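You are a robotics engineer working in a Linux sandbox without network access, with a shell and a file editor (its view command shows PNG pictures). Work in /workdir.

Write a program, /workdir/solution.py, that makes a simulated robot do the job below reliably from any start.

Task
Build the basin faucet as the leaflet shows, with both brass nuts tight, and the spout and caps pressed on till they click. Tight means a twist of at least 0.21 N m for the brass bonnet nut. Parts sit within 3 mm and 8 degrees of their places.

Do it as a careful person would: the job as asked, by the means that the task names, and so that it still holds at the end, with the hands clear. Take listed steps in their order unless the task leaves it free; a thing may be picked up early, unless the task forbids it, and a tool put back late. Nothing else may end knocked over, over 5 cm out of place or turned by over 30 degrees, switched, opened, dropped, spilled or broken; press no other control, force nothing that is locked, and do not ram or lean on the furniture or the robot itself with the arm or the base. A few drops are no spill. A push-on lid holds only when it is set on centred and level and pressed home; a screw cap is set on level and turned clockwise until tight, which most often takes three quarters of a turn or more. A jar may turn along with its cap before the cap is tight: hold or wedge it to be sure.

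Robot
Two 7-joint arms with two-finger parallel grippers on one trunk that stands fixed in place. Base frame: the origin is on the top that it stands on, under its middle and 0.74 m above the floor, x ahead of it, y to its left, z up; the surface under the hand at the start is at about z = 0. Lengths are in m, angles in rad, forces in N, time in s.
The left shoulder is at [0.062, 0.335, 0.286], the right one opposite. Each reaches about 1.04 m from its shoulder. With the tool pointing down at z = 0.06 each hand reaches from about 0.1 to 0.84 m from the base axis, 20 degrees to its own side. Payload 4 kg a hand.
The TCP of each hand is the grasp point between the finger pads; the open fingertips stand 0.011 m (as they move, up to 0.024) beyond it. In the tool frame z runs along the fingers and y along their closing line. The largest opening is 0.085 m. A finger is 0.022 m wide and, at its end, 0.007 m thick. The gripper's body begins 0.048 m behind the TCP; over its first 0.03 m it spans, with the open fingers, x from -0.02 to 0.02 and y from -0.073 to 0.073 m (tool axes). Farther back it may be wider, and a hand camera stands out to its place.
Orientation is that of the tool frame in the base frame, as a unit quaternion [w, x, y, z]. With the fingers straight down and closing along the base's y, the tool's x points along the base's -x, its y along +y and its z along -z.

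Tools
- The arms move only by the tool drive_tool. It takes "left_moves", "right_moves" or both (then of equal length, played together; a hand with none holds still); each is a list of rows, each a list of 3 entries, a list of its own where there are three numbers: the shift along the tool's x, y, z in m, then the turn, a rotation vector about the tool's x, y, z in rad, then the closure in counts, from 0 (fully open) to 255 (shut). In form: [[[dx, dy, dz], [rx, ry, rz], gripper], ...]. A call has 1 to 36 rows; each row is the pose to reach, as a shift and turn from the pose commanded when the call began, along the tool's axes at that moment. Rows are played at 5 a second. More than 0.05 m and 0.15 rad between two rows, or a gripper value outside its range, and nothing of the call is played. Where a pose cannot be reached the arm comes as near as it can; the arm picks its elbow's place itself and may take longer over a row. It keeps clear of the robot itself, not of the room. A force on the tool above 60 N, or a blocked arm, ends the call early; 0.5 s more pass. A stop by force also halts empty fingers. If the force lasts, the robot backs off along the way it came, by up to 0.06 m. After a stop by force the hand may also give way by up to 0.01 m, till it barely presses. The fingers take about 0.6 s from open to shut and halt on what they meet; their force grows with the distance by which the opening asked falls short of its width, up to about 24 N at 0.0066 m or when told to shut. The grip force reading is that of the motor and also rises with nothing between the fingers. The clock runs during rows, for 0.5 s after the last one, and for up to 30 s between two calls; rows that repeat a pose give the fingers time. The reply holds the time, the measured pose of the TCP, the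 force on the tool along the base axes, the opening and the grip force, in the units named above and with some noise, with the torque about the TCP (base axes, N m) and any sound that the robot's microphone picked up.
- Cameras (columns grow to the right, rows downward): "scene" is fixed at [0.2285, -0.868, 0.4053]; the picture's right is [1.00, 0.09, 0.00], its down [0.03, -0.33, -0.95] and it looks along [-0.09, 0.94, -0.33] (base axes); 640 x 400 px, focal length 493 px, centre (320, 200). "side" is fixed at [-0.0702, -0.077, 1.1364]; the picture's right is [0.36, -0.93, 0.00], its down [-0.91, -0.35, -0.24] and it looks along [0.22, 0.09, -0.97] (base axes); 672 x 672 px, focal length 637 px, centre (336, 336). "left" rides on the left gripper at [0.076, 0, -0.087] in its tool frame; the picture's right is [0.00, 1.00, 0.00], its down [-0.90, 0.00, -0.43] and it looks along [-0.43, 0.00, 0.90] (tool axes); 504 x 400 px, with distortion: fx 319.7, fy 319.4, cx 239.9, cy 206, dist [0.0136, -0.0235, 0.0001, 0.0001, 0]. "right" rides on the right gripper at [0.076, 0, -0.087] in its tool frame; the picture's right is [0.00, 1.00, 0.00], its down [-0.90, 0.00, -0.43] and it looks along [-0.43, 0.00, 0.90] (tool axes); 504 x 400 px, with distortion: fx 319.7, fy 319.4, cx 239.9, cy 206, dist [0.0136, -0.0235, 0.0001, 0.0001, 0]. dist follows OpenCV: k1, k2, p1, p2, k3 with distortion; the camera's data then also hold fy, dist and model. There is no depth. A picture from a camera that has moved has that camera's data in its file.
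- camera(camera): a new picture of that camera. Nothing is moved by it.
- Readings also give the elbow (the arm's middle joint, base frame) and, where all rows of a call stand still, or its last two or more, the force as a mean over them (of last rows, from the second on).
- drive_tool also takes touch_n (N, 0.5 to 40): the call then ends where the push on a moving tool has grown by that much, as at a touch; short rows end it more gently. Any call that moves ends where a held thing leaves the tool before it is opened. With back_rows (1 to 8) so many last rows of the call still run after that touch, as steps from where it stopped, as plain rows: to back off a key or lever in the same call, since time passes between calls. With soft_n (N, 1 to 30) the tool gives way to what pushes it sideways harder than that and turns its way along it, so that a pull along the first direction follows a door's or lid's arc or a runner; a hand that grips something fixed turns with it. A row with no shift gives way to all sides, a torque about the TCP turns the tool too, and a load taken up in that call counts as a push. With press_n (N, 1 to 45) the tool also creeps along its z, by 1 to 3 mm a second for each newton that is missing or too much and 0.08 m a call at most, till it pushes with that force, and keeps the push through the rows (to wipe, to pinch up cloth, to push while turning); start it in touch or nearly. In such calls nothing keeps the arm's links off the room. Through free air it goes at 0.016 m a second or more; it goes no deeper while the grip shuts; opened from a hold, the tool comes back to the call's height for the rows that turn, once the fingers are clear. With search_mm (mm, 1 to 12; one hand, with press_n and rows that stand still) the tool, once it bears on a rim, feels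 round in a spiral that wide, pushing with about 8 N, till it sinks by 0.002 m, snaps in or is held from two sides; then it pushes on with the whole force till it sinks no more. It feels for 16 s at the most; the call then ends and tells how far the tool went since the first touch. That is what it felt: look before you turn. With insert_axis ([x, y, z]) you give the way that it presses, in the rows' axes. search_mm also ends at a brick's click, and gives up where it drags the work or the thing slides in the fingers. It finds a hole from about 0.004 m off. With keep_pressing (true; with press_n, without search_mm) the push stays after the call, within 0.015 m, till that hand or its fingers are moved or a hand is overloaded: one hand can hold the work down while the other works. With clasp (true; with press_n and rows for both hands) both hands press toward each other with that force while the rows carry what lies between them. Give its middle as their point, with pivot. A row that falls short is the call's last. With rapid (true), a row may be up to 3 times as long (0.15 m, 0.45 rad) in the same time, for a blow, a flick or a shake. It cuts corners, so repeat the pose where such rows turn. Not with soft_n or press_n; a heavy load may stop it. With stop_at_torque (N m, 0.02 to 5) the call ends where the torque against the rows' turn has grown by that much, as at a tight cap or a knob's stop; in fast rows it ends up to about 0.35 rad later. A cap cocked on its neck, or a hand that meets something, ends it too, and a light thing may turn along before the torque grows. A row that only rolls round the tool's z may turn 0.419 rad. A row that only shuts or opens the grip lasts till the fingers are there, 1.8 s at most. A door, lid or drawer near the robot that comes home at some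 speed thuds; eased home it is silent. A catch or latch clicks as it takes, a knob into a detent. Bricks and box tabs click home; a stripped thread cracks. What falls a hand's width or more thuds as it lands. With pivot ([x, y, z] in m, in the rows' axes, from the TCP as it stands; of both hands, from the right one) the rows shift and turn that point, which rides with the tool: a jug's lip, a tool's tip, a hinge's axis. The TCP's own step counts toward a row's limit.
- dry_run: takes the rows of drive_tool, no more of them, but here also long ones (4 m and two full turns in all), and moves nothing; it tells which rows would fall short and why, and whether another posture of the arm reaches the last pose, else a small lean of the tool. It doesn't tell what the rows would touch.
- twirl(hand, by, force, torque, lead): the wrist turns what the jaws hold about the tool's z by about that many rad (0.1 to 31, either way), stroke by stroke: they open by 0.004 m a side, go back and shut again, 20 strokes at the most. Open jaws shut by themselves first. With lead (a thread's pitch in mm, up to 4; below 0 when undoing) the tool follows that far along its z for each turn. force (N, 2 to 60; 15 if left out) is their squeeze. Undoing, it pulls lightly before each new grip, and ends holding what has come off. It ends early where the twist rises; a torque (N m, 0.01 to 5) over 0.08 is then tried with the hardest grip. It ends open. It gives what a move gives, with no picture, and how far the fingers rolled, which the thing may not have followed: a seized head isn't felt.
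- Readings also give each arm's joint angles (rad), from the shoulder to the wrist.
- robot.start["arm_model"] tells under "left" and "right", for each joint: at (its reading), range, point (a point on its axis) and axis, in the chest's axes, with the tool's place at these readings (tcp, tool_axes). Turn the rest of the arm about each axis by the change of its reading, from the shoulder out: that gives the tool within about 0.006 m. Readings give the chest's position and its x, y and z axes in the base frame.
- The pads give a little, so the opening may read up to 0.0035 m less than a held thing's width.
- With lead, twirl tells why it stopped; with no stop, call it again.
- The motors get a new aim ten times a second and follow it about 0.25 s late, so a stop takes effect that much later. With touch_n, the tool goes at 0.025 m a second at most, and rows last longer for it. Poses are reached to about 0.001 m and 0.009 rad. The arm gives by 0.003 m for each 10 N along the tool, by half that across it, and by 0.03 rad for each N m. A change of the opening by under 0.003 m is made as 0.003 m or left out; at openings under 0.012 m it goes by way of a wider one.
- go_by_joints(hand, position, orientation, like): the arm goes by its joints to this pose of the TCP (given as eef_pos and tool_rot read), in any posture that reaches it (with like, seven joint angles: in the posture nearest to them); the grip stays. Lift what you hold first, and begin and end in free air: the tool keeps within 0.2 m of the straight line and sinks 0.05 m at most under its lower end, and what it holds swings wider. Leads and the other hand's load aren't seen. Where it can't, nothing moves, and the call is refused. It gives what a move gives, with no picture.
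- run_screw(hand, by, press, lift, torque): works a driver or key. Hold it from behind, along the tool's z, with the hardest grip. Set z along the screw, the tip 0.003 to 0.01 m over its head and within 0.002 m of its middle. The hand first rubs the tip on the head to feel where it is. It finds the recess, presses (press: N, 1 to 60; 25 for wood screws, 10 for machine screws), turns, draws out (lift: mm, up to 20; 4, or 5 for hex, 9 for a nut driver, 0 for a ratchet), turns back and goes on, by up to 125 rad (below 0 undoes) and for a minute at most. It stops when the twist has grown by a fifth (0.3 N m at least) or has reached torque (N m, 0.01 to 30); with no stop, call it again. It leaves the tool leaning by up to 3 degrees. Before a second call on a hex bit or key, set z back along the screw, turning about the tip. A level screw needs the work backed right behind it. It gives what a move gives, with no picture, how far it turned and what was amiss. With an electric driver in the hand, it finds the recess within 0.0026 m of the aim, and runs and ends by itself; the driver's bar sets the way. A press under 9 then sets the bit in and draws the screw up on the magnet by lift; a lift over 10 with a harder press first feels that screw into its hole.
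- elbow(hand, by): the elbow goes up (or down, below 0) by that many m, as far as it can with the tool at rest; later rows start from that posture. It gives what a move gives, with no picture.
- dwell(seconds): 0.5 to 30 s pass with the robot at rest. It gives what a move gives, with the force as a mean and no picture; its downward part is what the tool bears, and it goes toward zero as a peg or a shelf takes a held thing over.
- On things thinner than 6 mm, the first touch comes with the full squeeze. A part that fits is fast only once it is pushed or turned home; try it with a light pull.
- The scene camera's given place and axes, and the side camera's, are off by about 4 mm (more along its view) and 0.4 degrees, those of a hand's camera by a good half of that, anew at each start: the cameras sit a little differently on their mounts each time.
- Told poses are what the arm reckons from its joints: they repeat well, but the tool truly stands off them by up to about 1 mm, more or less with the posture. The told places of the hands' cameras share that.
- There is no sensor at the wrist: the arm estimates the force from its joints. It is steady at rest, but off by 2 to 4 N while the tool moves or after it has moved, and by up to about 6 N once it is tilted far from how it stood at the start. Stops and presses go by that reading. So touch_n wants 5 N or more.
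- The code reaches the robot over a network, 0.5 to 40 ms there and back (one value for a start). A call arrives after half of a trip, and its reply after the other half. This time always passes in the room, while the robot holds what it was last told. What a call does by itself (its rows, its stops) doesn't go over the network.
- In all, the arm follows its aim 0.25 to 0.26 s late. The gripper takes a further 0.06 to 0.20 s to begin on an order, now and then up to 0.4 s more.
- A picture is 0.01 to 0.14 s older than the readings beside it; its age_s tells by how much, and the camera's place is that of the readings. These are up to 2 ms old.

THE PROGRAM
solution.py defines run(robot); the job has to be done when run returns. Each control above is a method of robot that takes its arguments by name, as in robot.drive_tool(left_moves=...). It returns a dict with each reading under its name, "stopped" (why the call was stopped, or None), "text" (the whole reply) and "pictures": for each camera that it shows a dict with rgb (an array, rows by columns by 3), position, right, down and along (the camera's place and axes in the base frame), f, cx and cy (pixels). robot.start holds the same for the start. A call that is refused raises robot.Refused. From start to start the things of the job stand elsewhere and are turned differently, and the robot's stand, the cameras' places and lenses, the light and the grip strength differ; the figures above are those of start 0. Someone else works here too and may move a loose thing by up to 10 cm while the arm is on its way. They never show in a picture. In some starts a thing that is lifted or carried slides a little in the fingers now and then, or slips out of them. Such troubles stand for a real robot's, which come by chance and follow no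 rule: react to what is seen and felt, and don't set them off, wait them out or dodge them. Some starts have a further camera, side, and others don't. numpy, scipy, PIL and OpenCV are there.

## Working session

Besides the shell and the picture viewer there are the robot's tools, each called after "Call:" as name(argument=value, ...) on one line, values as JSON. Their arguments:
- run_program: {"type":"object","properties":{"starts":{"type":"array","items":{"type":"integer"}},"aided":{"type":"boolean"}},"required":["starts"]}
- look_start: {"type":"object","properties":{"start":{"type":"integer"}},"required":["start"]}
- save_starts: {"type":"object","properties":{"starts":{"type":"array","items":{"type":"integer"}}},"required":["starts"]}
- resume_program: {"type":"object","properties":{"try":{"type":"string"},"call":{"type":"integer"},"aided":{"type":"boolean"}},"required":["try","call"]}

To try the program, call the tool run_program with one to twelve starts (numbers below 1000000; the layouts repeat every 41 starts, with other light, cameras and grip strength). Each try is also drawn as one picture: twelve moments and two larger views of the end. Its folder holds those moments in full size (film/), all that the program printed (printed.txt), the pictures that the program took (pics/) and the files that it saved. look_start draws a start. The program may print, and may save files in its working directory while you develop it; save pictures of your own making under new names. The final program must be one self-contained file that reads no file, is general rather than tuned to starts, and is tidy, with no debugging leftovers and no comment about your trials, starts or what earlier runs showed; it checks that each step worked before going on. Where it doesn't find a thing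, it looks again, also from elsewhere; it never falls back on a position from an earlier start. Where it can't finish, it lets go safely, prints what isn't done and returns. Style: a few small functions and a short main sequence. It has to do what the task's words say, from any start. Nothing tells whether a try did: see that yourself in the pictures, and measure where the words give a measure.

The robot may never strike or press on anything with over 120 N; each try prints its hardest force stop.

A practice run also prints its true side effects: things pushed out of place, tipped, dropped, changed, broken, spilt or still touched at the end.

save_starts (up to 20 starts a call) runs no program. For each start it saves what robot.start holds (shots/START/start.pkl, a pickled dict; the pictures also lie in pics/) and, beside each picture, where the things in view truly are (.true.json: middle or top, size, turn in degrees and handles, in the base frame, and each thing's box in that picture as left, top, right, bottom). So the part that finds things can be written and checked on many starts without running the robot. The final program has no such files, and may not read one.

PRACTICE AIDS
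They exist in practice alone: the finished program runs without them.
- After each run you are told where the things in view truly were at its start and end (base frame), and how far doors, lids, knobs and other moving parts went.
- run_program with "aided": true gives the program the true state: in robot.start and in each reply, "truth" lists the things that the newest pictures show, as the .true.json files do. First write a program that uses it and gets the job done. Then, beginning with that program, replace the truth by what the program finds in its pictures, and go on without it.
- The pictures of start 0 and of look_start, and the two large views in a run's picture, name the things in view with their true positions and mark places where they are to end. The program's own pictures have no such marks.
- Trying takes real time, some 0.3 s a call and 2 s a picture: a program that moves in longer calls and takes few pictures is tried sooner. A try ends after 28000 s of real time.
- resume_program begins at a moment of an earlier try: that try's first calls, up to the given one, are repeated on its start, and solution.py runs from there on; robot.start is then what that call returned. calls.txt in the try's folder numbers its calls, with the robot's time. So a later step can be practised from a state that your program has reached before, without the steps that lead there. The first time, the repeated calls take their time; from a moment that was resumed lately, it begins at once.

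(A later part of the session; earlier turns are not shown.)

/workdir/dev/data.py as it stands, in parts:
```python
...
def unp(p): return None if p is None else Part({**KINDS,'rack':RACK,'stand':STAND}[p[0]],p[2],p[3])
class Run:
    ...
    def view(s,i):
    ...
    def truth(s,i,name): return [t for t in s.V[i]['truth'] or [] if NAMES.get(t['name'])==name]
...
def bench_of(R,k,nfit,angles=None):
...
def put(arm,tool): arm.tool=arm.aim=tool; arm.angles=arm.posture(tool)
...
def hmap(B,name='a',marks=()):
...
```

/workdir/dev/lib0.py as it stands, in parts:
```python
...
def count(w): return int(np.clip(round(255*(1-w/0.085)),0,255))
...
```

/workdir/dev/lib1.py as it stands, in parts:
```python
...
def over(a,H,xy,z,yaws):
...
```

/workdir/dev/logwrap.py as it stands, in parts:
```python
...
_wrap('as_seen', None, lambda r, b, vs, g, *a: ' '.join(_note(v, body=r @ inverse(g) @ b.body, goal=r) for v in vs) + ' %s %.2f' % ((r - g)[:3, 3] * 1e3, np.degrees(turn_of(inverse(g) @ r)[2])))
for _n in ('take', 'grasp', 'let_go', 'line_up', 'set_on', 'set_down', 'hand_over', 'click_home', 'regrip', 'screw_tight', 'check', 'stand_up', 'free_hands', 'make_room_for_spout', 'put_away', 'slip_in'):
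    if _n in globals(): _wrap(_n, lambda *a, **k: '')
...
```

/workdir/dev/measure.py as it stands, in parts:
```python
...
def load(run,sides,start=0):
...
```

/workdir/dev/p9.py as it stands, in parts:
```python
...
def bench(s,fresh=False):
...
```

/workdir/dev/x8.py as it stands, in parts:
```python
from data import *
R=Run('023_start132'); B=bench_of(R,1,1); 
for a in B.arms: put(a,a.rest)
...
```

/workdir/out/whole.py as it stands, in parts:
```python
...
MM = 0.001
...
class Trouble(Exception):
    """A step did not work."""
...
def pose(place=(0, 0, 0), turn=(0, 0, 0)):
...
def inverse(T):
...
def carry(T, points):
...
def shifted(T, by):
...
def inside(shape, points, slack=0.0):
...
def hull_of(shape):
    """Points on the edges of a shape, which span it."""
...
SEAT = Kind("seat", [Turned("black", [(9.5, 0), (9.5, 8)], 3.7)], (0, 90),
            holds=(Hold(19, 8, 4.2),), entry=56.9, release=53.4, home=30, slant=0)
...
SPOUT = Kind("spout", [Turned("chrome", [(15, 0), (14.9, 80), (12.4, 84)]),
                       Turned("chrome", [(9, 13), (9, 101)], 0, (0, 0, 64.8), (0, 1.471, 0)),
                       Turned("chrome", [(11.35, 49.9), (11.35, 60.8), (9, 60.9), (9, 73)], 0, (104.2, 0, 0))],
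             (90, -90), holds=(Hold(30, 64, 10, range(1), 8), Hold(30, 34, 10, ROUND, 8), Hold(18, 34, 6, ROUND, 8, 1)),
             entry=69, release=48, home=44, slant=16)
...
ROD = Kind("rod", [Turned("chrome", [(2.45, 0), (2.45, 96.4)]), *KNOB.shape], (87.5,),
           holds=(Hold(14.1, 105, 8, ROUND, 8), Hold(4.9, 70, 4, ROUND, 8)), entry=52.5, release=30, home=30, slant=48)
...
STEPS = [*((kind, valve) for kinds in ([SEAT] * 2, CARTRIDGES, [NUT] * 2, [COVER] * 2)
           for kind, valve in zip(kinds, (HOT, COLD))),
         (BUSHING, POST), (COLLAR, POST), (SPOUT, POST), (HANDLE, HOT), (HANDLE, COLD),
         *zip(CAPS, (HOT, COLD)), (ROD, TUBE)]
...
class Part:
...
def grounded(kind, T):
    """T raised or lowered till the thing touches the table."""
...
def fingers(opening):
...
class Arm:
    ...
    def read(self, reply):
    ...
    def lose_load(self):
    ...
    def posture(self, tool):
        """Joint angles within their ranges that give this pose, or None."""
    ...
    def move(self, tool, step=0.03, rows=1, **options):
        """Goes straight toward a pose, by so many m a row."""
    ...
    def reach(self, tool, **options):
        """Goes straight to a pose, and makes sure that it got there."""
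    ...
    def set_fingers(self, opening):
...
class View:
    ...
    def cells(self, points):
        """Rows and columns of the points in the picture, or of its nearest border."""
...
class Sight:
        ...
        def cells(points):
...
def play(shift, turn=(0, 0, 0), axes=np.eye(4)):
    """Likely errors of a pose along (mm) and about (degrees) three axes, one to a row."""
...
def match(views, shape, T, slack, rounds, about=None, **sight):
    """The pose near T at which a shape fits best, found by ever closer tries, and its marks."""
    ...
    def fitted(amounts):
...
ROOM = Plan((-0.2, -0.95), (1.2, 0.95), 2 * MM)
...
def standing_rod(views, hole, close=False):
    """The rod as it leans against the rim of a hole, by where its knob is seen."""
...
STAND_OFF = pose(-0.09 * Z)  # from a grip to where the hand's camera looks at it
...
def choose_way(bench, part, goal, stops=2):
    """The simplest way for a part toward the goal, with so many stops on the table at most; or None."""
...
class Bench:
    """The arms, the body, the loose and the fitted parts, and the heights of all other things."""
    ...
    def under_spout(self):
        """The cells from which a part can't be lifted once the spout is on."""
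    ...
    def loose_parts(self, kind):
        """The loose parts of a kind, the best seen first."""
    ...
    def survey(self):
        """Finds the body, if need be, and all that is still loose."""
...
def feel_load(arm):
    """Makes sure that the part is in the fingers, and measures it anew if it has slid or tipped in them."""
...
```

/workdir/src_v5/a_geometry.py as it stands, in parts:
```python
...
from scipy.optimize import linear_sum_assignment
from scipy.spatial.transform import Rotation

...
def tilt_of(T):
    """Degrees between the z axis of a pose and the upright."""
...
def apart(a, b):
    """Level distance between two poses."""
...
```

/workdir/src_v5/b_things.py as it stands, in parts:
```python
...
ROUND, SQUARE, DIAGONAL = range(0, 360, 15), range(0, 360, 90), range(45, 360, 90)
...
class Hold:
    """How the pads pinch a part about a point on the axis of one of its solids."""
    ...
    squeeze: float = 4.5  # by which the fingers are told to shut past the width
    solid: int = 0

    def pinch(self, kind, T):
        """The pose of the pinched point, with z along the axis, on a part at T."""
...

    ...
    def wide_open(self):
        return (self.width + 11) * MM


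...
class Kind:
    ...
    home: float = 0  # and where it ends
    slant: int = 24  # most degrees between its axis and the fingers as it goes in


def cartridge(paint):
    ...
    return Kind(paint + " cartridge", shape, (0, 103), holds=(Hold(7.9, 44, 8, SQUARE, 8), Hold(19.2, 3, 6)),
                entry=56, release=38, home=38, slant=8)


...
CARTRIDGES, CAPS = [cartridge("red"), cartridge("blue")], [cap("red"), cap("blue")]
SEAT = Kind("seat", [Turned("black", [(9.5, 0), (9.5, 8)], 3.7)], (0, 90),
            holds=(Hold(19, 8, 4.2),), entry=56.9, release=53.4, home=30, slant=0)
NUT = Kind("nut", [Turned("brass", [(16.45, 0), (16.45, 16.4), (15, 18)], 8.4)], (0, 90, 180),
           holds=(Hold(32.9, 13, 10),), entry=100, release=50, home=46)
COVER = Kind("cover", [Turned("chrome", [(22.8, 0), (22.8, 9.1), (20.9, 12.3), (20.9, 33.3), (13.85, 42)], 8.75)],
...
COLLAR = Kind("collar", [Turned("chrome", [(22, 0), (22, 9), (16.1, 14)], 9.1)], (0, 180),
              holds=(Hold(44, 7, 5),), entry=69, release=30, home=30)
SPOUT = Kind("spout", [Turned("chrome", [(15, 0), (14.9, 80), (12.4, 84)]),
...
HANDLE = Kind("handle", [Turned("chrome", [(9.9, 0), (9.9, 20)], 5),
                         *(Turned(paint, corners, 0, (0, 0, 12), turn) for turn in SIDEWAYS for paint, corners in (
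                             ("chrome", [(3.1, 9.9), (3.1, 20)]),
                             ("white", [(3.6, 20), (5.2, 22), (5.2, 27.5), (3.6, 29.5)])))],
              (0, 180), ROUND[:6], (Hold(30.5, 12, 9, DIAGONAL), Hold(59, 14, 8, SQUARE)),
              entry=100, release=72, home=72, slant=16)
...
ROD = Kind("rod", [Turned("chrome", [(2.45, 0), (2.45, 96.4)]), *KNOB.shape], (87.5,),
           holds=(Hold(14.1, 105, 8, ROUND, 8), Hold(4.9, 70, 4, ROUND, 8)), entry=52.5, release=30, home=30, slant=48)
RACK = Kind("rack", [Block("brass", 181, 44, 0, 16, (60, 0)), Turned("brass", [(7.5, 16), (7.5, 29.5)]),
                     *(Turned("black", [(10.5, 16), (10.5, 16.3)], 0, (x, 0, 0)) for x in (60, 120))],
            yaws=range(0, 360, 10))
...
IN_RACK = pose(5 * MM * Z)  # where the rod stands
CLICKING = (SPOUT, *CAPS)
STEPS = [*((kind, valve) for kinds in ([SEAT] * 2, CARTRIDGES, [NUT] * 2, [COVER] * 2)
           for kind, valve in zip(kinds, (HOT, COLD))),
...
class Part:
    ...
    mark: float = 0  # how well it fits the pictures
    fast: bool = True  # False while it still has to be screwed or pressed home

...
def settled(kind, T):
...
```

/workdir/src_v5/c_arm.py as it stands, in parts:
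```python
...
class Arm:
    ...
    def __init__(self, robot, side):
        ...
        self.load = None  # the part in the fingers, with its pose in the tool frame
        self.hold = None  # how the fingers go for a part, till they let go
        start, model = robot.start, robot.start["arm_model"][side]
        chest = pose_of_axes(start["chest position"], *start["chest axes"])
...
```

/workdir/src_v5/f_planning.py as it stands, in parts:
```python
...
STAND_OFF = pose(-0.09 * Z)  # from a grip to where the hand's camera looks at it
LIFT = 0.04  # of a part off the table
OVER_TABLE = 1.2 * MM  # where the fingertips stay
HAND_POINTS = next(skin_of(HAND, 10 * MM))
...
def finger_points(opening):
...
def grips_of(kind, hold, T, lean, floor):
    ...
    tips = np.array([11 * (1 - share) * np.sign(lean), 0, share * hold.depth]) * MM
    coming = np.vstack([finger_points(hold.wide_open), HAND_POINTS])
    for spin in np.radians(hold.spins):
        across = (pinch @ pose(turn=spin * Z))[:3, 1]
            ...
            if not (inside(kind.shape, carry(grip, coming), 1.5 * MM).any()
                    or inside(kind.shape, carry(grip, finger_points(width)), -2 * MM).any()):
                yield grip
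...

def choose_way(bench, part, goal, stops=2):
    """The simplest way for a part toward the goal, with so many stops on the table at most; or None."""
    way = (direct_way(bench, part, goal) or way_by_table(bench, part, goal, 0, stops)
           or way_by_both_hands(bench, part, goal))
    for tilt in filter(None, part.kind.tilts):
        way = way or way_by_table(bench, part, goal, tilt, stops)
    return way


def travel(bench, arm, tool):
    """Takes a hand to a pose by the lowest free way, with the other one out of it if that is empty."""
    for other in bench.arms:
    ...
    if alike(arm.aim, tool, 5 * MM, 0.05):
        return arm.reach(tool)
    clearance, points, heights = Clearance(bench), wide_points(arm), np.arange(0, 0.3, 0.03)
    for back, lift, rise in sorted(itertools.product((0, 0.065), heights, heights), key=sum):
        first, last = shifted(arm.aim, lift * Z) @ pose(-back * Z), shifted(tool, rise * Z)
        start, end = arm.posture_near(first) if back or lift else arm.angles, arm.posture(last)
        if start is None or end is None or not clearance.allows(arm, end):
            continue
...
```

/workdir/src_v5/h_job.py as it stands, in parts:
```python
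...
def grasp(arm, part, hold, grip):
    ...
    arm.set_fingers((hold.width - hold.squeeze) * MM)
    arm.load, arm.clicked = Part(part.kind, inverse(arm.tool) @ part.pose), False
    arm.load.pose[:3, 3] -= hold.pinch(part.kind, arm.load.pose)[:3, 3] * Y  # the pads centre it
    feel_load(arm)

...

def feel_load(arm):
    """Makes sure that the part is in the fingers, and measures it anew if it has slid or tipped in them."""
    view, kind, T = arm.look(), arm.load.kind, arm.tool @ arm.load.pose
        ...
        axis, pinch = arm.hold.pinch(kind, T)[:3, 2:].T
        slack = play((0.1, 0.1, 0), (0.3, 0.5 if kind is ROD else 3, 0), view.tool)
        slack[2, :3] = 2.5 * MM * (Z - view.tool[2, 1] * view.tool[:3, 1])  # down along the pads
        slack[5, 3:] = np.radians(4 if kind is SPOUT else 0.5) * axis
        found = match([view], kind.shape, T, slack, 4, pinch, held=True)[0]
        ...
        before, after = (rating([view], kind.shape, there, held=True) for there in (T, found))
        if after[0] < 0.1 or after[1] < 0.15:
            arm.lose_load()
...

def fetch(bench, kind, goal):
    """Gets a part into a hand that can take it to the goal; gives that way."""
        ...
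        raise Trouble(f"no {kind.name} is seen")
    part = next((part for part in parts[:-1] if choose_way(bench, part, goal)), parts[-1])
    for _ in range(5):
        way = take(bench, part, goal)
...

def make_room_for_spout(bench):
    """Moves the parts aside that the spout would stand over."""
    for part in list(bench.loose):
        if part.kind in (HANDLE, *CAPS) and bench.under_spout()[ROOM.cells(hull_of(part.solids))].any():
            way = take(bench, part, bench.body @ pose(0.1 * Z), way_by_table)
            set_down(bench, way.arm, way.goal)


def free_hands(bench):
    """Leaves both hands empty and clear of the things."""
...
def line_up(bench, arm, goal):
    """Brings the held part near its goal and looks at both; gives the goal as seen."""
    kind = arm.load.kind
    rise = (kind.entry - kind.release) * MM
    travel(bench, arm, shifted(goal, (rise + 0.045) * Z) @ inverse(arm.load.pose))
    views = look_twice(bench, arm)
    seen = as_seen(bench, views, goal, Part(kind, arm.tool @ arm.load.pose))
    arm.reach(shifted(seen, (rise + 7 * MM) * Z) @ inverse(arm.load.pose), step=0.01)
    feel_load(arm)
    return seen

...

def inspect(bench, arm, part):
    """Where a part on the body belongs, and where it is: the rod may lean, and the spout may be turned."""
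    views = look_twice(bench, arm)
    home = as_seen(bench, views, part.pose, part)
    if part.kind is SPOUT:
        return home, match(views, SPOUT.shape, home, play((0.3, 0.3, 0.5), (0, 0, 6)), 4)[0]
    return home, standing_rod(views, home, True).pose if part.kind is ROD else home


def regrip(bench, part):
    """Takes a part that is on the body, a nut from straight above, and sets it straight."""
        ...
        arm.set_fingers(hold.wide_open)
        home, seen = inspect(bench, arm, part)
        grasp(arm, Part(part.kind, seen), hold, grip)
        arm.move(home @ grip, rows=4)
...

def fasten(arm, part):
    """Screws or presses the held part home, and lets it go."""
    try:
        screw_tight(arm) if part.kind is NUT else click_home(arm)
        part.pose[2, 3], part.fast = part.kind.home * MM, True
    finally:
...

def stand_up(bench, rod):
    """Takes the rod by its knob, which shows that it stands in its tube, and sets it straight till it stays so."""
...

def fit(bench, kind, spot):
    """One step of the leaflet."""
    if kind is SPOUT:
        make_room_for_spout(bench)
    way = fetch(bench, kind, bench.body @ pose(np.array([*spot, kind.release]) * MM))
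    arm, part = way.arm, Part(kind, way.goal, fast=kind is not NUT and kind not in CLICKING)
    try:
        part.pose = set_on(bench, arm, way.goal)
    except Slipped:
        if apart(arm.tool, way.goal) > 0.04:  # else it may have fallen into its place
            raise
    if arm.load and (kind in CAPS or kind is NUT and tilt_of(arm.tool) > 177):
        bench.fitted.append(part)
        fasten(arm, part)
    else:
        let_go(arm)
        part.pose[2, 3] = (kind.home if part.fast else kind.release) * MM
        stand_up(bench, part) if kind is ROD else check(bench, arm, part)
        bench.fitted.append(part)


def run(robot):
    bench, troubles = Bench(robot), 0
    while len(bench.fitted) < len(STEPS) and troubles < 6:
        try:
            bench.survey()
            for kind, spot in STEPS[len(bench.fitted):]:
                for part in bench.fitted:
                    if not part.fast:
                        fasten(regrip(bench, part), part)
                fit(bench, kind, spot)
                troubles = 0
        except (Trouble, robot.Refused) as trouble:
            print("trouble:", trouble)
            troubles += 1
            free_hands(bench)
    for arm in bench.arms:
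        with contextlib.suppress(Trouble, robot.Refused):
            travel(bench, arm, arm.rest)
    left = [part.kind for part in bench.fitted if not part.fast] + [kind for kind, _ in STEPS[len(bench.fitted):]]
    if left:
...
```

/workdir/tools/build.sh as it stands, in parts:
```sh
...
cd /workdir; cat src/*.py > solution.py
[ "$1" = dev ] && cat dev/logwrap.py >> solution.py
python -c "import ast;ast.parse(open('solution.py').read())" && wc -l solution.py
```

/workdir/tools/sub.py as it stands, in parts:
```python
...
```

```bash
cd /workdir/dev; sed -n '/take $/,/free_hands/p' ../runs/023_start132/log.txt | head -12 | cut -c1-200; cat > y1.py <<'E'
from data import *
R=Run('023_start132'); B=bench_of(R,0,0)
for a in B.arms: put(a,a.rest)
part=B.loose_parts(SEAT)[0]; goal=B.body@pose(np.array([0,-80,53.4])*MM)
way=choose_way(B,part,goal); arm=way.arm; tool=part.pose@way.grip@STAND_OFF
print(arm.side,tool[:3,3],arm.posture(tool),arm.angles)
hmap(B,marks=[part.pose[:3,3]])
E
python y1.py
```

```text
  88  162.4  take 
  88  162.4   choose_way= seat [108.61 175.66   0.  ] tilt 0 right slant 0 goal [304.86 140.24  53.45] cpu 0.2
  89  195.5   . go_by l    -> [548.9  66.9 516.7] F [-1.4  1.  -1.2] o 85.1 miss 1.2 dq 0.05
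  90  197.8   . go_by l    -> [496.2 262.5 924.9] F [-1.8  2.5  0.7] o 85.1 miss 1.4 dq 0.03
  91  199.3   . drive l 1 [-0.57 -0.18  1.28]  -> [499.1 262.3 923.4] F [-2.5  2.6  1.2] o 85.1 
  92  200.0   . drive l 1 [ 0.54  0.05 -1.79]  -> [497.3 262.7 924.1] F [-1.5  3.2  0. ] o 85.1 
  92  200.0   TROUBLE in take the right arm has no free way
  92  200.0  TROUBLE in fit the right arm has no free way
  92  200.0 free_hands 
 151  265.9  take 
 151  265.9   choose_way= seat [108.68 175.82   0.  ] tilt 0 right slant 0 goal [304.86 140.24  53.45] cpu 0.2
 152  298.8   . go_by r    -> [108.5 176.1 117.8] F [-0.7  2.5  1.4] o 19.5 miss 0.4 dq 0.02
right [0.109 0.176 0.118] [ 1.472  0.66  -0.     1.563  0.     0.919 -0.949] [ 0.15  -0.101 -0.     0.701  0.     1.099 -0.   ]
```

View /workdir/out/a.png

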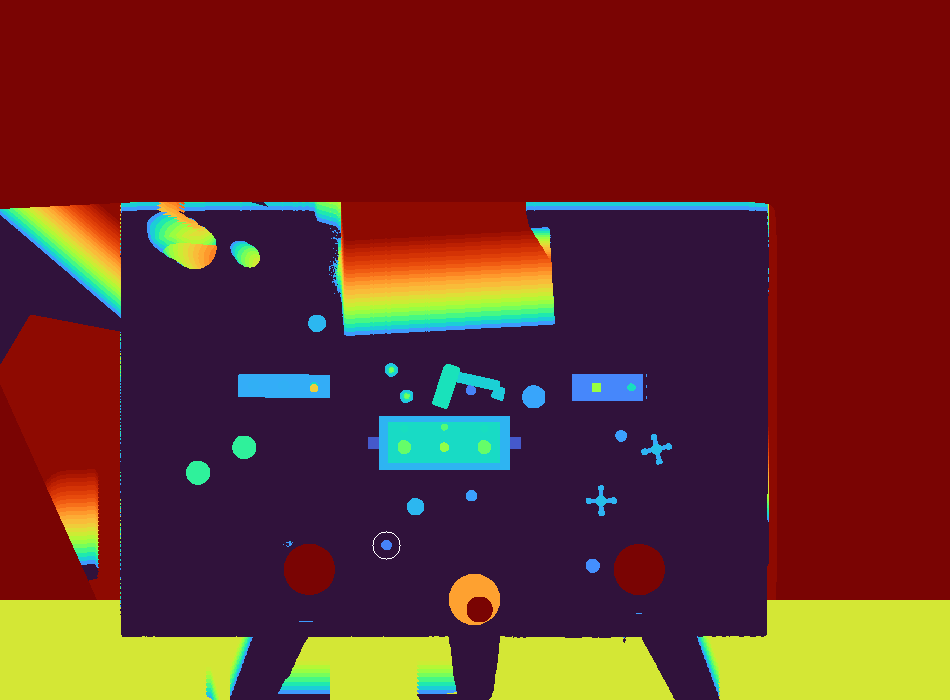

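```bash
cd /workdir; cat > /tmp/e1.py <<'E'
import sys; sys.path.insert(0,'tools')
from sub import sub
# 1 closed pads against thin flanges
sub('src/f_planning.py','''    coming = np.vstack([finger_points(hold.wide_open), HAND_POINTS])
    for spin in np.radians(hold.spins):''','''    coming, hull = np.vstack([finger_points(hold.wide_open), HAND_POINTS]), hull_of(kind.shape)
    for spin in np.radians(hold.spins):''')
sub('src/f_planning.py','''                    or inside(kind.shape, carry(grip, finger_points(width)), -2 * MM).any()):''',
'''                    or inside(fingers(width), carry(inverse(grip), hull), -2 * MM).any()
                    or inside(kind.shape, carry(grip, finger_points(width)), -2 * MM).any()):''')
# detour
sub('src/f_planning.py','''def travel(bench, arm, tool):
    """Takes a hand to a pose by the lowest free way, with the other one out of it if that is empty."""''',
'''def travel(bench, arm, tool, detour=True):
    """Takes a hand to a pose by the lowest free way, with the other one out of it if that is empty."""''')
sub('src/f_planning.py','''            return arm.reach(tool)
    raise Trouble(f"the {arm.side} arm has no free way")''','''            return arm.reach(tool)
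    if not detour:
        bench.failed.append(tool @ inverse(STAND_OFF))
        raise Trouble(f"the {arm.side} arm has no free way")
    travel(bench, arm, shifted(tool, OPEN_AIR - tool[:3, 3]), False)
    travel(bench, arm, tool, False)''')
sub('src/f_planning.py','''LIFT = 0.04  # of a part off the table
''','''OPEN_AIR = np.array([0.4, 0, 0.33])
LIFT = 0.04  # of a part off the table
''')
E
python /tmp/e1.py; cd dev; cat > y2.py <<'E'
from data import *
import importlib.util
old=''.join(open(f).read() for f in sorted(glob.glob('/workdir/src_v5/*.py'))); open('/workdir/out/oldw.py','w').write(old); import oldw
for (k,_),(ko,_) in zip(STEPS,oldw.STEPS):
    print(k.name,[(s,len(oldw.fitting_grips(ko,s)),len(fitting_grips(k,s))) for s in slants(k.slant) if len(oldw.fitting_grips(ko,s))!=len(fitting_grips(k,s))],end=' | ')
    for tilt in k.tilts:
        T=grounded(k,pose(turn=np.radians(tilt)*X))
        for h,ho in zip(k.holds,ko.holds):
            a=sum(len(list(grips_of(k,h,T,l,OVER_TABLE))) for l in slants(48)); b=sum(len(list(oldw.grips_of(ko,ho,T,l,OVER_TABLE))) for l in slants(48))
            print(f'{tilt}:{h.width}:{b}->{a}',end=' ')
    print()
E
python y2.py | sort -u
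```

```text
blue cap [] | 0:20.9:312->312 90:20.9:26->26 180:20.9:312->312 
blue cartridge [] | 0:7.9:52->52 0:19.2:312->0 103:7.9:16->16 103:19.2:26->26 
bushing [] | 0:26:312->312 90:26:26->26 
collar [] | 0:44:312->312 180:44:312->312 
cover [] | 0:41.8:312->312 0:45.6:312->312 94.5:41.8:26->26 94.5:45.6:26->26 180:41.8:312->312 180:45.6:312->312 
handle [] | 0:30.5:28->28 0:59:52->52 180:30.5:28->28 180:59:52->52 
nut [] | 0:32.9:312->312 90:32.9:26->26 180:32.9:312->312 
red cap [] | 0:20.9:312->312 90:20.9:26->26 180:20.9:312->312 
red cartridge [] | 0:7.9:52->52 0:19.2:312->0 103:7.9:16->16 103:19.2:26->26 
rod [] | 87.5:14.1:26->26 87.5:4.9:26->26 
seat [] | 0:19:312->312 90:19:26->26 
spout [] | 90:30:0->0 90:30:26->26 90:18:22->22 -90:30:0->0 -90:30:26->26 -90:18:22->22 
```

```bash
cd /workdir; cat > /tmp/e2.py <<'E'
import sys; sys.path.insert(0,'tools')
from sub import sub
sub('src/h_job.py','''        slack = play((0.1, 0.1, 0), (0.3, 0.5 if kind is ROD else 3, 0), view.tool)
        slack[2, :3] = 2.5 * MM * (Z - view.tool[2, 1] * view.tool[:3, 1])  # down along the pads
''','''        was_up, arm.up = arm.up, view.tool[2, :3] * (1, 0, 1)
        slack = play((0.1, 0.1, 0), (0.3, 0.5 if kind is ROD else 3, 0), view.tool)
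        slack[[0, 2], :3] += 2.5 * MM * np.array([was_up - arm.up, arm.up]) @ view.tool[:3, :3].T  # it slides downward
''')
sub('src/h_job.py','''        if after[0] < 0.1 or after[1] < 0.15:''','''        if after[0] < 0.1:''')
sub('src/h_job.py','''    arm.load, arm.clicked = Part(part.kind, inverse(arm.tool) @ part.pose), False
''','''    arm.load, arm.up, arm.clicked = Part(part.kind, inverse(arm.tool) @ part.pose), arm.tool[2, :3] * (1, 0, 1), False
''')
sub('src/c_arm.py','''        self.hold = None  # how the fingers go for a part, till they let go
''','''        self.up = -Z  # the way up along the pads, in the tool frame, when the load was last measured
        self.hold = None  # how the fingers go for a part, till they let go
''')
E
python /tmp/e2.py; cd dev; cat w2.py; grep -n "feel_load=" ../runs/023_start128/log.txt | cut -c1-170 | sed -n 8,40p
```

```text
from data import *
def redo(R,i,load,hold):
    v=R.view(i); a=v.arm; a.tool=v.tool; a.load=load; a.hold=hold; a.look=lambda:v
    try: feel_load(a)
    except Trouble: return v,None
    return v,v.tool@a.load.pose
ims=[]
for s,i in ((119,118),(120,115),(120,118),(113,140),(121,157),(112,103)):
    R=Run(f'022_start{s}'); x=R.V[i]
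    load=unp(x['load']); hold=SPOUT.holds[int(abs(load.pose[2,2])<.9)]; T0=x['tool']@load.pose; v,T=redo(R,i,load,hold)
    print(s,i,rating([v],SPOUT.shape,T0,held=True),rating([v],SPOUT.shape,T,held=True))
    P=carry(v.tool,np.array([-.02,0,.02]))
    ims+=[crop(v,P,130,1.5,[(SPOUT.shape,T0)]),crop(v,P,130,1.5,[(SPOUT.shape,T)])]
sheet(ims,4)
260: 280  491.5    feel_load= v57 [-0.77  0.09 60.67] [-0.   -0.11] true-est [-0.74  1.06 -0.39] yaw 9.0/0 tilt 53/54 cpu 0.5
274: 295  518.9    feel_load= v60 [-1.05  0.06 62.47] [ 0.32 -0.05] true-est [ 0.78 -0.01  0.37] yaw 180.0/180 tilt 0/0 cpu 0.4
292: 315  564.4    feel_load= v63 [-1.05  0.06 62.47] [ 0.32 -0.05] true-est [-0.24  0.4   1.48] yaw -90.0/-90 tilt 0/0 cpu 0.5
321: 341  601.2    feel_load= v67 [ 0.76  0.   60.54] [-0.26 -0.  ] true-est [-0.29  0.51 -0.16] yaw 143.0/-36 tilt 0/0 cpu 0.5
332: 354  622.0    feel_load= v70 [ 0.76  0.   60.54] [-0.26 -0.  ] true-est [ 0.19  0.44 -0.56] yaw -1.0/180 tilt 0/0 cpu 0.4
350: 374  667.3    feel_load= v73 [-0.64  0.02 60.28] [ 1.52 -0.11] true-est [ 0.6   0.58 -0.11] yaw 90.0/-90 tilt 1/2 cpu 0.4
388: 410  726.3    feel_load= v79 [ 0.09  0.02 25.99] [ 0.04 -0.11] true-est [-1.24 -0.2  -0.81] yaw -45.0/-0 tilt 0/0 cpu 0.3
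478: 490  866.8    feel_load= v96 [-0.33 -0.03 26.39] [0.1  0.13] true-est [-0.83  0.8  -0.81] yaw 54.0/-0 tilt 0/0 cpu 0.3
487: 501  882.5    feel_load= v99 [-0.33 -0.03 26.39] [0.1  0.13] true-est [-0.49  0.73 -0.71] yaw 69.0/15 tilt 0/0 cpu 0.3
533: 533 1038.5    feel_load= v102 [-0.01 -0.06 22.86] [0.12 0.26] true-est [-0.91 -0.09 -2.64] yaw 146.0/0 tilt 180/0 cpu 0.3
542: 544 1055.6    feel_load= v105 [-0.01 -0.06 22.86] [0.12 0.26] true-est [-0.33  0.93 -2.24] yaw 70.0/-75 tilt 180/0 cpu 0.3
555: 559 1085.8    feel_load= v108 [-0.01 -0.06 22.86] [0.12 0.26] true-est [-0.13  0.58 -3.24] yaw 70.0/-75 tilt 179/0 cpu 0.3
568: 574 1116.3    feel_load= v111 [-0.01 -0.06 22.86] [0.12 0.26] true-est [-0.05  0.59 -2.34] yaw 69.0/-75 tilt 179/0 cpu 0.3
581: 589 1146.8    feel_load= v114 [-0.01 -0.06 22.86] [0.12 0.26] true-est [-0.64  0.81 -2.74] yaw 69.0/-75 tilt 179/0 cpu 0.3
598: 602 1170.7   feel_load= v115 [-0.01 -0.06 22.86] [0.12 0.26] true-est [ 0.03  0.06 -2.94] yaw 69.0/-76 tilt 179/2 cpu 0.3
602: 606 1176.8    feel_load= v116 [-0.01 -0.06 22.86] [0.12 0.26] true-est [-0.88  0.   -2.54] yaw 84.0/-60 tilt 179/0 cpu 0.3
703: 694 1335.5    feel_load= v135 [-0.26  0.    6.3 ] [-0. -0.] true-est [ 0.45  0.47 -0.3 ] yaw 84.0/0 tilt 180/180 cpu 0.3
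708: 699 1348.0   feel_load= v136 [-0.26  0.    6.3 ] [-0. -0.] true-est [-0.46  0.7   0.45] yaw 179.0/-180 tilt 89/90 cpu 0.3
718: 711 1369.7    feel_load= v138 [-0.77 -0.29 25.96] [0.3  0.17] true-est [-0.6  -1.55 -0.65] yaw 180.0/-179 tilt 90/89 cpu 0.3
733: 727 1401.3    feel_load= v141 [-0.54 -0.25 24.21] [-1.02  0.09] true-est [-1.21  3.97 -5.09] yaw 89.0/-179 tilt 2/1 cpu 0.3
751: 747 1432.4    feel_load= v144 [ 0.11 -0.19 24.14] [-4.1  -0.18] true-est [-0.93  3.93 -5.15] yaw 88.0/180 tilt 1/3 cpu 0.3
764: 762 1458.2    feel_load= v147 [ 0.61 -0.15 24.03] [-6.81 -0.09] true-est [-1.27  4.15 -3.88] yaw 88.0/-180 tilt 1/3 cpu 0.3
777: 777 1484.0    feel_load= v150 [ 0.91 -0.19 23.96] [-8.82  0.06] true-est [-0.98  4.36 -3.59] yaw 88.0/-180 tilt 1/2 cpu 0.3
794: 790 1502.5   feel_load= v151 [ 1.24 -0.17 23.81] [-10.74   0.19] true-est [-0.94  3.93 -3.56] yaw 88.0/-180 tilt 0/2 cpu 0.2
798: 794 1508.5    feel_load= v152 [ 1.24 -0.17 23.81] [-10.74   0.19] true-est [-2.65  3.73 -3.54] yaw 105.0/-163 tilt 0/3 cpu 0.3
880: 874 1637.6    feel_load= v169 [-0.49  0.03 26.51] [ 0.32 -0.21] true-est [ 0.39  0.91 -0.49] yaw 105.0/0 tilt 0/0 cpu 0.3
889: 885 1653.0    feel_load= v172 [-0.49  0.03 26.51] [ 0.32 -0.21] true-est [-0.17  0.63 -0.89] yaw 119.0/15 tilt 0/0 cpu 0.3
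923: 914 1802.0    feel_load= v175 [-0.14 -0.06 37.17] [0.   0.11] true-est [-0.36  0.32 -0.03] yaw -142.0/-0 tilt 0/0 cpu 0.4
932: 925 1819.8    feel_load= v178 [-0.14 -0.06 37.17] [0.   0.11] true-est [0.04 0.5  0.07] yaw -83.0/60 tilt 0/0 cpu 0.3
967: 957 1868.0    feel_load= v182 [ 5.45  0.15 37.65] [-9.12 -0.22] true-est [-0.87 -0.64 -0.45] yaw 15.0/-0 tilt 0/1 cpu 0.4
979: 971 1888.8    feel_load= v185 [ 5.45  0.15 37.65] [-9.12 -0.22] true-est [ 0.14  0.78 -0.46] yaw -60.0/-75 tilt 1/0 cpu 0.4
1006: 995 1922.4    feel_load= v189 [-0.85  0.   25.15] [2.73 0.16] true-est [ 0.08  0.23 -0.55] yaw -166.0/-0 tilt 0/3 cpu 0.2
1015:1006 1938.4    feel_load= v192 [-0.85  0.   25.15] [2.73 0.16] true-est [-0.13 -0.07 -0.24] yaw -166.0/-0 tilt 3/0 cpu 0.2
```

```bash
cd /workdir/dev; cat > w4.py <<'E'
from data import *
import sys
def err(R,i,kind,T):
    c=carry(T,np.array([0,0,hull_of(kind.shape)[:,2].max()/2])) if kind is not SPOUT else carry(T,np.array([.049,0,.042]))
    ts=R.truth(i,kind.name)
    if not ts: return None
    t=min(ts,key=lambda t:np.linalg.norm(t['centre']-c)); return (t['centre']-c)*1e3
for name in sys.argv[1:]:
    R=Run(name); cur={}
    for i,x in enumerate(R.V):
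        if x['stack'][-1:]!=['feel_load'] or x['load'] is None: continue
        v=R.view(i); a=v.arm; a.tool=v.tool; kind=unp(x['load']).kind
        if 'grasp' in x['stack']: a.load=unp(x['load']); a.up=v.tool[2,:3]*(1,0,1)
        if a.load is None: continue
        a.hold=next(h for h in kind.holds if (h.width,h.height)==tuple(x['hold'])); a.look=lambda:v
        try: feel_load(a)
        except Trouble: print(name,i,kind.name,'LOST','o %.1f'%(v.opening*1e3),'was ok' if 'felt' in x else 'was lost'); continue
        if 'felt' not in x: print(name,i,kind.name,'now kept, was lost','o %.1f'%(v.opening*1e3),err(R,i,kind,v.tool@a.load.pose)); continue
        e,e0=err(R,i,kind,v.tool@a.load.pose),err(R,i,kind,v.tool@x['felt'][2])
        if e is not None and max(np.linalg.norm(e),np.linalg.norm(e0))>2.5 and kind is not SEAT and kind is not SPOUT: print(name,i,kind.name,'new',e.round(1),'old',e0.round(1))
E
python w4.py 023_start128 023_start124 023_start131 023_start135
```

```text
023_start128 55 red cartridge new [-1.3  2.2 -0.6] old [-1.3 -0.8 -0.2]
023_start128 102 nut new [-0.9 -0.1 -2.6] old [-0.9 -0.1 -2.6]
023_start128 108 nut new [-0.1  0.6 -3.2] old [-0.1  0.6 -3.2]
023_start128 114 nut new [-0.6  0.8 -2.7] old [-0.6  0.8 -2.7]
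023_start128 115 nut new [ 0.   0.1 -2.9] old [ 0.   0.1 -2.9]
023_start128 116 nut new [-0.9  0.  -2.5] old [-0.9  0.  -2.5]
023_start128 141 nut new [-0.2  0.5 -1. ] old [-1.2  4.  -5.1]
023_start128 144 nut new [ 0.1  0.4 -1.2] old [-0.9  3.9 -5.1]
023_start128 147 nut new [-0.2  0.6 -0.3] old [-1.3  4.1 -3.9]
023_start128 150 nut new [ 0.2  0.7 -0.1] old [-1.   4.4 -3.6]
023_start128 151 nut new [ 0.2  0.4 -0.3] old [-0.9  3.9 -3.6]
023_start128 152 nut new [-0.5  0.7 -0.3] old [-2.7  3.7 -3.5]
023_start131 101 handle new [-0.7 -1.  -3.3] old [-0.7 -1.  -3.3]
023_start131 102 handle new [-2.1  0.1 -3.3] old [-2.1  0.1 -3.3]
023_start131 118 handle new [-1.1 -0.7 -2.2] old [-1.1 -0.7 -2.2]
023_start131 121 handle new [-1.1 -0.5 -2.3] old [-1.1 -0.5 -2.3]
```

```bash
cd /workdir/dev; grep -n "v9[7-9] \|v10[0-9] \|v11[0-9] \|v12[0-3] \|TROUBLE\|=====" ../runs/023_start131/log.txt | cut -c1-190 | awk -F: '$1>560 && $1<800' | head -40; sed -n '/v101 /,/v102 /p' ../runs/023_start131/log.txt | cut -c1-200
```

```text
561: 547 1108.6    feel_load= v97 [ 0.05 -0.02 23.83] [-1.42  0.06] true-est [ 0.22 -0.09 -1.08] yaw -18.0/45 tilt 1/0 cpu 0.3
576: 560 1123.1   shows= v98 True true-est [-0.29 -0.36  0.  ] yaw -18.0/45 tilt 0/0 cpu 0.1
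577: 560 1123.1 fit =========== 10 spout (0, 0)
586: 569 1139.5    review= v99 v100 [135.53 122.84   0.41] true-est [ 0.47 -0.84 -0.41] yaw 158.0/68 tilt 0/0 cpu 1.0
592: 575 1146.5     feel_load= v101 [ 1.12  0.02 22.68] [-2.55 -0.08] true-est [-0.73 -1.01 -3.31] yaw 158.0/68 tilt 1/2 cpu 0.6
597: 580 1154.4    feel_load= v102 [ 1.12  0.02 22.68] [-2.55 -0.08] true-est [-2.09  0.12 -3.29] yaw 90.0/0 tilt 3/0 cpu 0.6
616: 598 1183.8   review= v103 v104 [368.2   19.03  16.81] true-est [ 2.16  1.53 -0.09] yaw 145.0/89 tilt 79/82 cpu 0.6
622: 604 1190.4    feel_load= v105 [-34.26  -0.06  16.15] [57.15  0.1 ] true-est [ 2.18  1.31 -0.18] yaw 146.0/89 tilt 79/82 cpu 0.4
627: 609 1203.7   feel_load= v106 [-34.95   0.01  18.3 ] [56.95  0.11] true-est [ 0.54 -3.31  2.5 ] yaw 107.0/1 tilt 45/46 cpu 0.4
636: 620 1222.6    feel_load= v108 [ 0.43 -0.12 77.58] [-0.14  0.1 ] true-est [-0.23 -3.12  3.33] yaw 107.0/0 tilt 45/45 cpu 0.3
648: 632 1249.1    as_seen= v109 v110 [-0.25 -0.08  0.09] 0.02 cpu 0.3
650: 635 1252.5    feel_load= v111 [ 0.43 -0.12 77.58] [-0.14  0.1 ] true-est [-2.16 -0.7   4.21] yaw -90.0/180 tilt 1/0 cpu 0.3
665: 648 1266.5   shows= v112 True true-est [-5.28 -0.32 -2.99] yaw -90.0/-180 tilt 5/0 cpu 0.2
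672: 657 1278.0   as_seen= v113 v114 [-0.14  0.03  0.19] 0.05 cpu 0.3
679: 663 1285.2   feel_load= v115 [ 1.02 -0.04 74.24] [-1.2   0.05] true-est [-5.45 -0.62 -4.42] yaw -90.0/180 tilt 5/1 cpu 0.4
689: 670 1296.5 fit =========== 11 handle (0, -80)
707: 679 1310.6   review= v116 v117 [272.03 -74.36   0.18] true-est [-0.03 -0.64 -0.18] yaw -118.0/62 tilt 0/0 cpu 7.4
713: 685 1324.4    feel_load= v118 [ 1.03  0.13 24.97] [-1.76 -0.22] true-est [-1.06 -0.72 -2.22] yaw -118.0/62 tilt 0/2 cpu 0.6
722: 695 1341.8    as_seen= v119 v120 [-0.14  0.09  0.34] 0.03 cpu 0.3
724: 698 1344.5    feel_load= v121 [ 1.03  0.13 24.97] [-1.76 -0.22] true-est [-1.09 -0.5  -2.31] yaw -90.0/90 tilt 2/0 cpu 0.6
739: 711 1358.7   shows= v122 True true-est [-0.28 -0.33  0.  ] yaw -90.0/90 tilt 0/0 cpu 0.3
740: 711 1358.7 fit =========== 12 handle (0, 80)
753: 720 1373.2   review= v123 v124 [ 518.68 -159.64    0.33] true-est [-0.68 -0.36 -0.33] yaw 90.0/0 tilt 0/0 cpu 5.5
784: 750 1416.0 fit =========== 13 red cap (0, -80)
785: 750 1416.0  TROUBLE in fit no red cap is seen
 575 1146.5     feel_load= v101 [ 1.12  0.02 22.68] [-2.55 -0.08] true-est [-0.73 -1.01 -3.31] yaw 158.0/68 tilt 1/2 cpu 0.6
 576 1148.3    . drive r 4 [  0.   0. -40.]  -> [135.3 122.5  65.9] F [-2.   0.3 -4.7] o 58.8 
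 576 1148.3   set_down 
 577 1150.0    . drive r 5 [   0.    0. -120.]  -> [135.9 123.  186. ] F [ 0.9  1.2 -0.7] o 58.8 
 578 1153.4    . go_by r    -> [ 520.  -160.7   47.7] F [ 0.1  0.7 -0.8] o 58.8 miss 0.7 dq 0.00
 580 1154.4    feel_load= v102 [ 1.12  0.02 22.68] [-2.55 -0.08] true-est [-2.09  0.12 -3.29] yaw 90.0/0 tilt 3/0 cpu 0.6
```

```bash
cd /workdir; cat > /tmp/e3.py <<'E'
import sys,re; sys.path.insert(0,'tools')
from sub import sub
H='src/h_job.py'; B='src/b_things.py'
sub(H,'''def feel_load(arm):
    """Makes sure that the part is in the fingers, and measures it anew if it has slid or tipped in them."""''',
'''def feel_load(arm, slide=2.5 * MM):
    """Makes sure that the part is in the fingers, and measures it anew if it has slid or tipped in them."""''')
sub(H,'''        slack[[0, 2], :3] += 2.5 * MM * np.array([was_up - arm.up, arm.up]) @ view.tool[:3, :3].T  # it slides downward
''','''        slack[[0, 2], :3] += slide * np.array([was_up - arm.up, arm.up]) @ view.tool[:3, :3].T  # it slides downward
''')
sub(H,'''        if after[0] < 0.1:
            arm.lose_load()
''','')
sub(H,'''  # the pads centre it
    feel_load(arm)''','''  # the pads centre it
    feel_load(arm, 1 * MM)''')
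sub(H,'''    kind = arm.load.kind
    step, slack = (1, 0.85) if kind is SEAT else (3, 6 if kind in CAPS else 2)
    arm.move(shifted(arm.aim, (goal - arm.aim @ arm.load.pose)[2, 3] * Z), step=step * MM, touch_n=6)
    return (arm.tool @ arm.load.pose - goal)[2, 3] < slack * MM''','''    kind, way = arm.load.kind, (goal - arm.aim @ arm.load.pose)[2, 3] * Z
    arm.move(shifted(arm.aim, way), step=(1 if kind is SEAT else 3) * MM, touch_n=6)
    return (arm.tool @ arm.load.pose - goal)[2, 3] < kind.short * MM''')
sub(B,'''    slant: int = 24  # most degrees between its axis and the fingers as it goes in
''','''    short: float = 6  # by which it may seem to stop short of where it is let go
    slant: int = 24  # most degrees between its axis and the fingers as it goes in
''')
sub(B,'entry=56, release=38, home=38, slant=8)','entry=56, release=38, home=38, short=2, slant=8)')
sub(B,'home=30, slant=0)','home=30, short=0.85, slant=0)')
sub(B,'entry=100, release=50, home=46)','entry=100, release=50, home=46, short=2)')
sub(B,'holds=(Hold(44, 7, 5),), entry=69, release=30, home=30)','holds=(Hold(44, 7, 5),), entry=69, release=30, home=30, short=3)')
sub(B,'''    solid: int = 0
''','''    solid: int = 0
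    spare: float = 11  # by which they are opened past it
''')
sub(B,'return (self.width + 11) * MM','return (self.width + self.spare) * MM')
sub(B,'''           holds=(Hold(14.1, 105, 8, ROUND, 8), Hold(4.9, 70, 4, ROUND, 8)), entry=52.5, release=30, home=30, slant=48)''',
'''           holds=(Hold(14.1, 105, 8, ROUND, 8, spare=21), Hold(4.9, 70, 4, ROUND, 8)),
           entry=52.5, release=30, home=30, slant=48)''')
sub(B,'fast: bool = True  # False while it still has to be screwed or pressed home','fast: bool = True  # False while it still has to be screwed tight, pressed home or stood upright')
# fetch and set aside
sub(H,'''    part = next((part for part in parts[:-1] if choose_way(bench, part, goal)), parts[-1])
    for _ in range(5):''','''    part = next((part for part in parts if choose_way(bench, part, goal)), None) or make_room_at(bench, parts[0])
    for _ in range(5):''')
sub(H,'''def fetch(bench, kind, goal):''','''def set_aside(bench, part):
    way = take(bench, part, bench.body @ pose(0.1 * Z), way_aside)
    set_down(bench, way.arm, way.goal)


def make_room_at(bench, part):
    """Moves the nearest part aside that crowds this one."""
    others = [other for other in bench.loose if other is not part and other.kind not in (RACK, STAND, ROD)]
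    gaps = [(cdist(hull_of(part.solids), hull_of(other.solids)).min(), other) for other in others]
    for gap, other in cheapest(gaps):
        if gap < 0.06:
            set_aside(bench, other)
    return part


def make_room_for_spout(bench):
    """Moves the parts aside that the spout would stand over."""
    for part in list(bench.loose):
        if part.kind in (HANDLE, *CAPS) and bench.under_spout()[ROOM.cells(hull_of(part.solids))].any():
            set_aside(bench, part)


def fetch(bench, kind, goal):''')
sub(H,'''def make_room_for_spout(bench):
    """Moves the parts aside that the spout would stand over."""
    for part in list(bench.loose):
        if part.kind in (HANDLE, *CAPS) and bench.under_spout()[ROOM.cells(hull_of(part.solids))].any():
            way = take(bench, part, bench.body @ pose(0.1 * Z), way_by_table)
            set_down(bench, way.arm, way.goal)


''','')
sub('src/a_geometry.py','from scipy.spatial.transform import Rotation','from scipy.spatial.distance import cdist\nfrom scipy.spatial.transform import Rotation')
sub('src/f_planning.py','''def choose_way(bench, part, goal, stops=2):
    """The simplest way for a part toward the goal, with so many stops on the table at most; or None."""
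    way = (direct_way(bench, part, goal) or way_by_table(bench, part, goal, 0, stops)
           or way_by_both_hands(bench, part, goal))
    for tilt in filter(None, part.kind.tilts):
        way = way or way_by_table(bench, part, goal, tilt, stops)
    return way
''','''def way_aside(bench, part, goal, stops=1):
    """A way to set a part down at a free place, at any tilt at which it can rest; or None."""
    return next(filter(None, (way_by_table(bench, part, goal, tilt, stops) for tilt in part.kind.tilts)), None)


def choose_way(bench, part, goal, stops=2):
    """The simplest way for a part toward the goal, with so many stops on the table at most; or None."""
    return (direct_way(bench, part, goal) or way_by_table(bench, part, goal, 0, stops)
            or way_by_both_hands(bench, part, goal) or way_aside(bench, part, goal, stops))
''')
# rod
sub(H,'''def inspect(bench, arm, part):
    """Where a part on the body belongs, and where it is: the rod may lean, and the spout may be turned."""
    views = look_twice(bench, arm)
    home = as_seen(bench, views, part.pose, part)
    if part.kind is SPOUT:
        return home, match(views, SPOUT.shape, home, play((0.3, 0.3, 0.5), (0, 0, 6)), 4)[0]
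    return home, standing_rod(views, home, True).pose if part.kind is ROD else home


''','')
sub(H,'''        home, seen = inspect(bench, arm, part)
''','''        views = look_twice(bench, arm)
        home = seen = as_seen(bench, views, part.pose, part)
        if part.kind is SPOUT:  # it may have turned
            seen = match(views, SPOUT.shape, home, play((0.3, 0.3, 0.5), (0, 0, 6)), 4)[0]
''')
sub(H,'''def fasten(arm, part):
    """Screws or presses the held part home, and lets it go."""
    try:
        screw_tight(arm) if part.kind is NUT else click_home(arm)
''','''def stand_up(arm):
    """Levers the rod's foot to one side of its tube with the loose fingers, and brings the knob over it."""
    arm.load, home = None, arm.aim
    arm.set_fingers((arm.hold.width + 2) * MM)
    for aside in (-8, 3):
        arm.move(home @ pose(aside * MM * Y), step=0.002, touch_n=6)


def fasten(arm, part):
    """Brings the held part to its final state, and lets it go."""
    try:
        {NUT: screw_tight, ROD: stand_up}.get(part.kind, click_home)(arm)
''')
s=open(H).read(); i=s.index('def stand_up(bench, rod):')
s=s[:i]+'''def fit(bench, kind, spot):
    """Brings a part to its place on the body."""
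    if kind is SPOUT:
        make_room_for_spout(bench)
    way = fetch(bench, kind, bench.body @ pose(np.array([*spot, kind.release]) * MM))
    arm, part = way.arm, Part(kind, way.goal, fast=kind not in (NUT, SPOUT, *CAPS, ROD))
    try:
        part.pose = set_on(bench, arm, way.goal)
    except Slipped:
        if apart(arm.tool, way.goal) > 0.04:  # else it may have fallen into its place
            raise
    if arm.load and (kind in CAPS or kind is NUT and tilt_of(arm.tool) > 177):
        bench.fitted.append(part)
        return fasten(arm, part)
    let_go(arm)
    part.pose[2, 3] = (kind.home if part.fast else kind.release) * MM
    if kind is not ROD:  # the fingers feel for that
        check(bench, arm, part)
    bench.fitted.append(part)


def go_on(bench):
    """Makes the last part fast if it isn't yet, or else fits the next one."""
    if all(part.fast for part in bench.fitted):
        return fit(bench, *STEPS[len(bench.fitted)])
    part = bench.fitted[-1]
    try:
        fasten(regrip(bench, part), part)
    except Slipped:
        if part.kind is ROD:
            bench.fitted.remove(part)
        raise


def steps_left(bench):
    return [kind.name for kind, _ in STEPS[sum(part.fast for part in bench.fitted):]]


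def run(robot):
    bench, troubles = Bench(robot), []
    while steps_left(bench) and troubles.count(steps_left(bench)) < 6:
        try:
            bench.survey()
            while steps_left(bench):
                go_on(bench)
        except (Trouble, robot.Refused) as trouble:
            print("trouble:", trouble)
            troubles.append(steps_left(bench))
            free_hands(bench)
    for arm in bench.arms:
        with contextlib.suppress(Trouble, robot.Refused):
            travel(bench, arm, arm.rest)
    if steps_left(bench):
        print("not done:", ", ".join(steps_left(bench)))
'''
open(H,'w').write(s)
sub(B,'CLICKING = (SPOUT, *CAPS)\n','')
L='dev/logwrap.py'
s=open(L).read(); s=re.sub(r"_wrap\('inspect'.*\n",'',s); s=s.replace("'make_room_for_spout',","'make_room_for_spout', 'set_aside', 'make_room_at',"); open(L,'w').write(s)
E
python /tmp/e3.py; grep -n "CLICKING\|inspect" src/*.py; cd dev; cat > y3.py <<'E'
from data import *
R=Run('023_start132'); B=bench_of(R,2,1)
for a in B.arms: put(a,a.rest)
sp=B.loose_parts(SPOUT)[0]; t=time.time()
w=way_aside(B,sp,B.body@pose(0.1*Z)); print(w and (w.arm.side,w.hold,w.goal[:3,3],tilt_of(w.goal)),time.time()-t)
sp.pose=settled(SPOUT,w.goal); part=B.loose_parts(SEAT)[0]; goal=B.body@pose(np.array([0,80,53.4])*MM)
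w=choose_way(B,part,goal); print(w and w.arm.side)
E
python y3.py
```

```text
('left', Hold(width=30, height=34, depth=10, spins=range(0, 360, 15), squeeze=8, solid=0, spare=11), array([ 0.33 , -0.118,  0.015]), np.float64(89.61623142789564)) 2.6668684482574463
left
```

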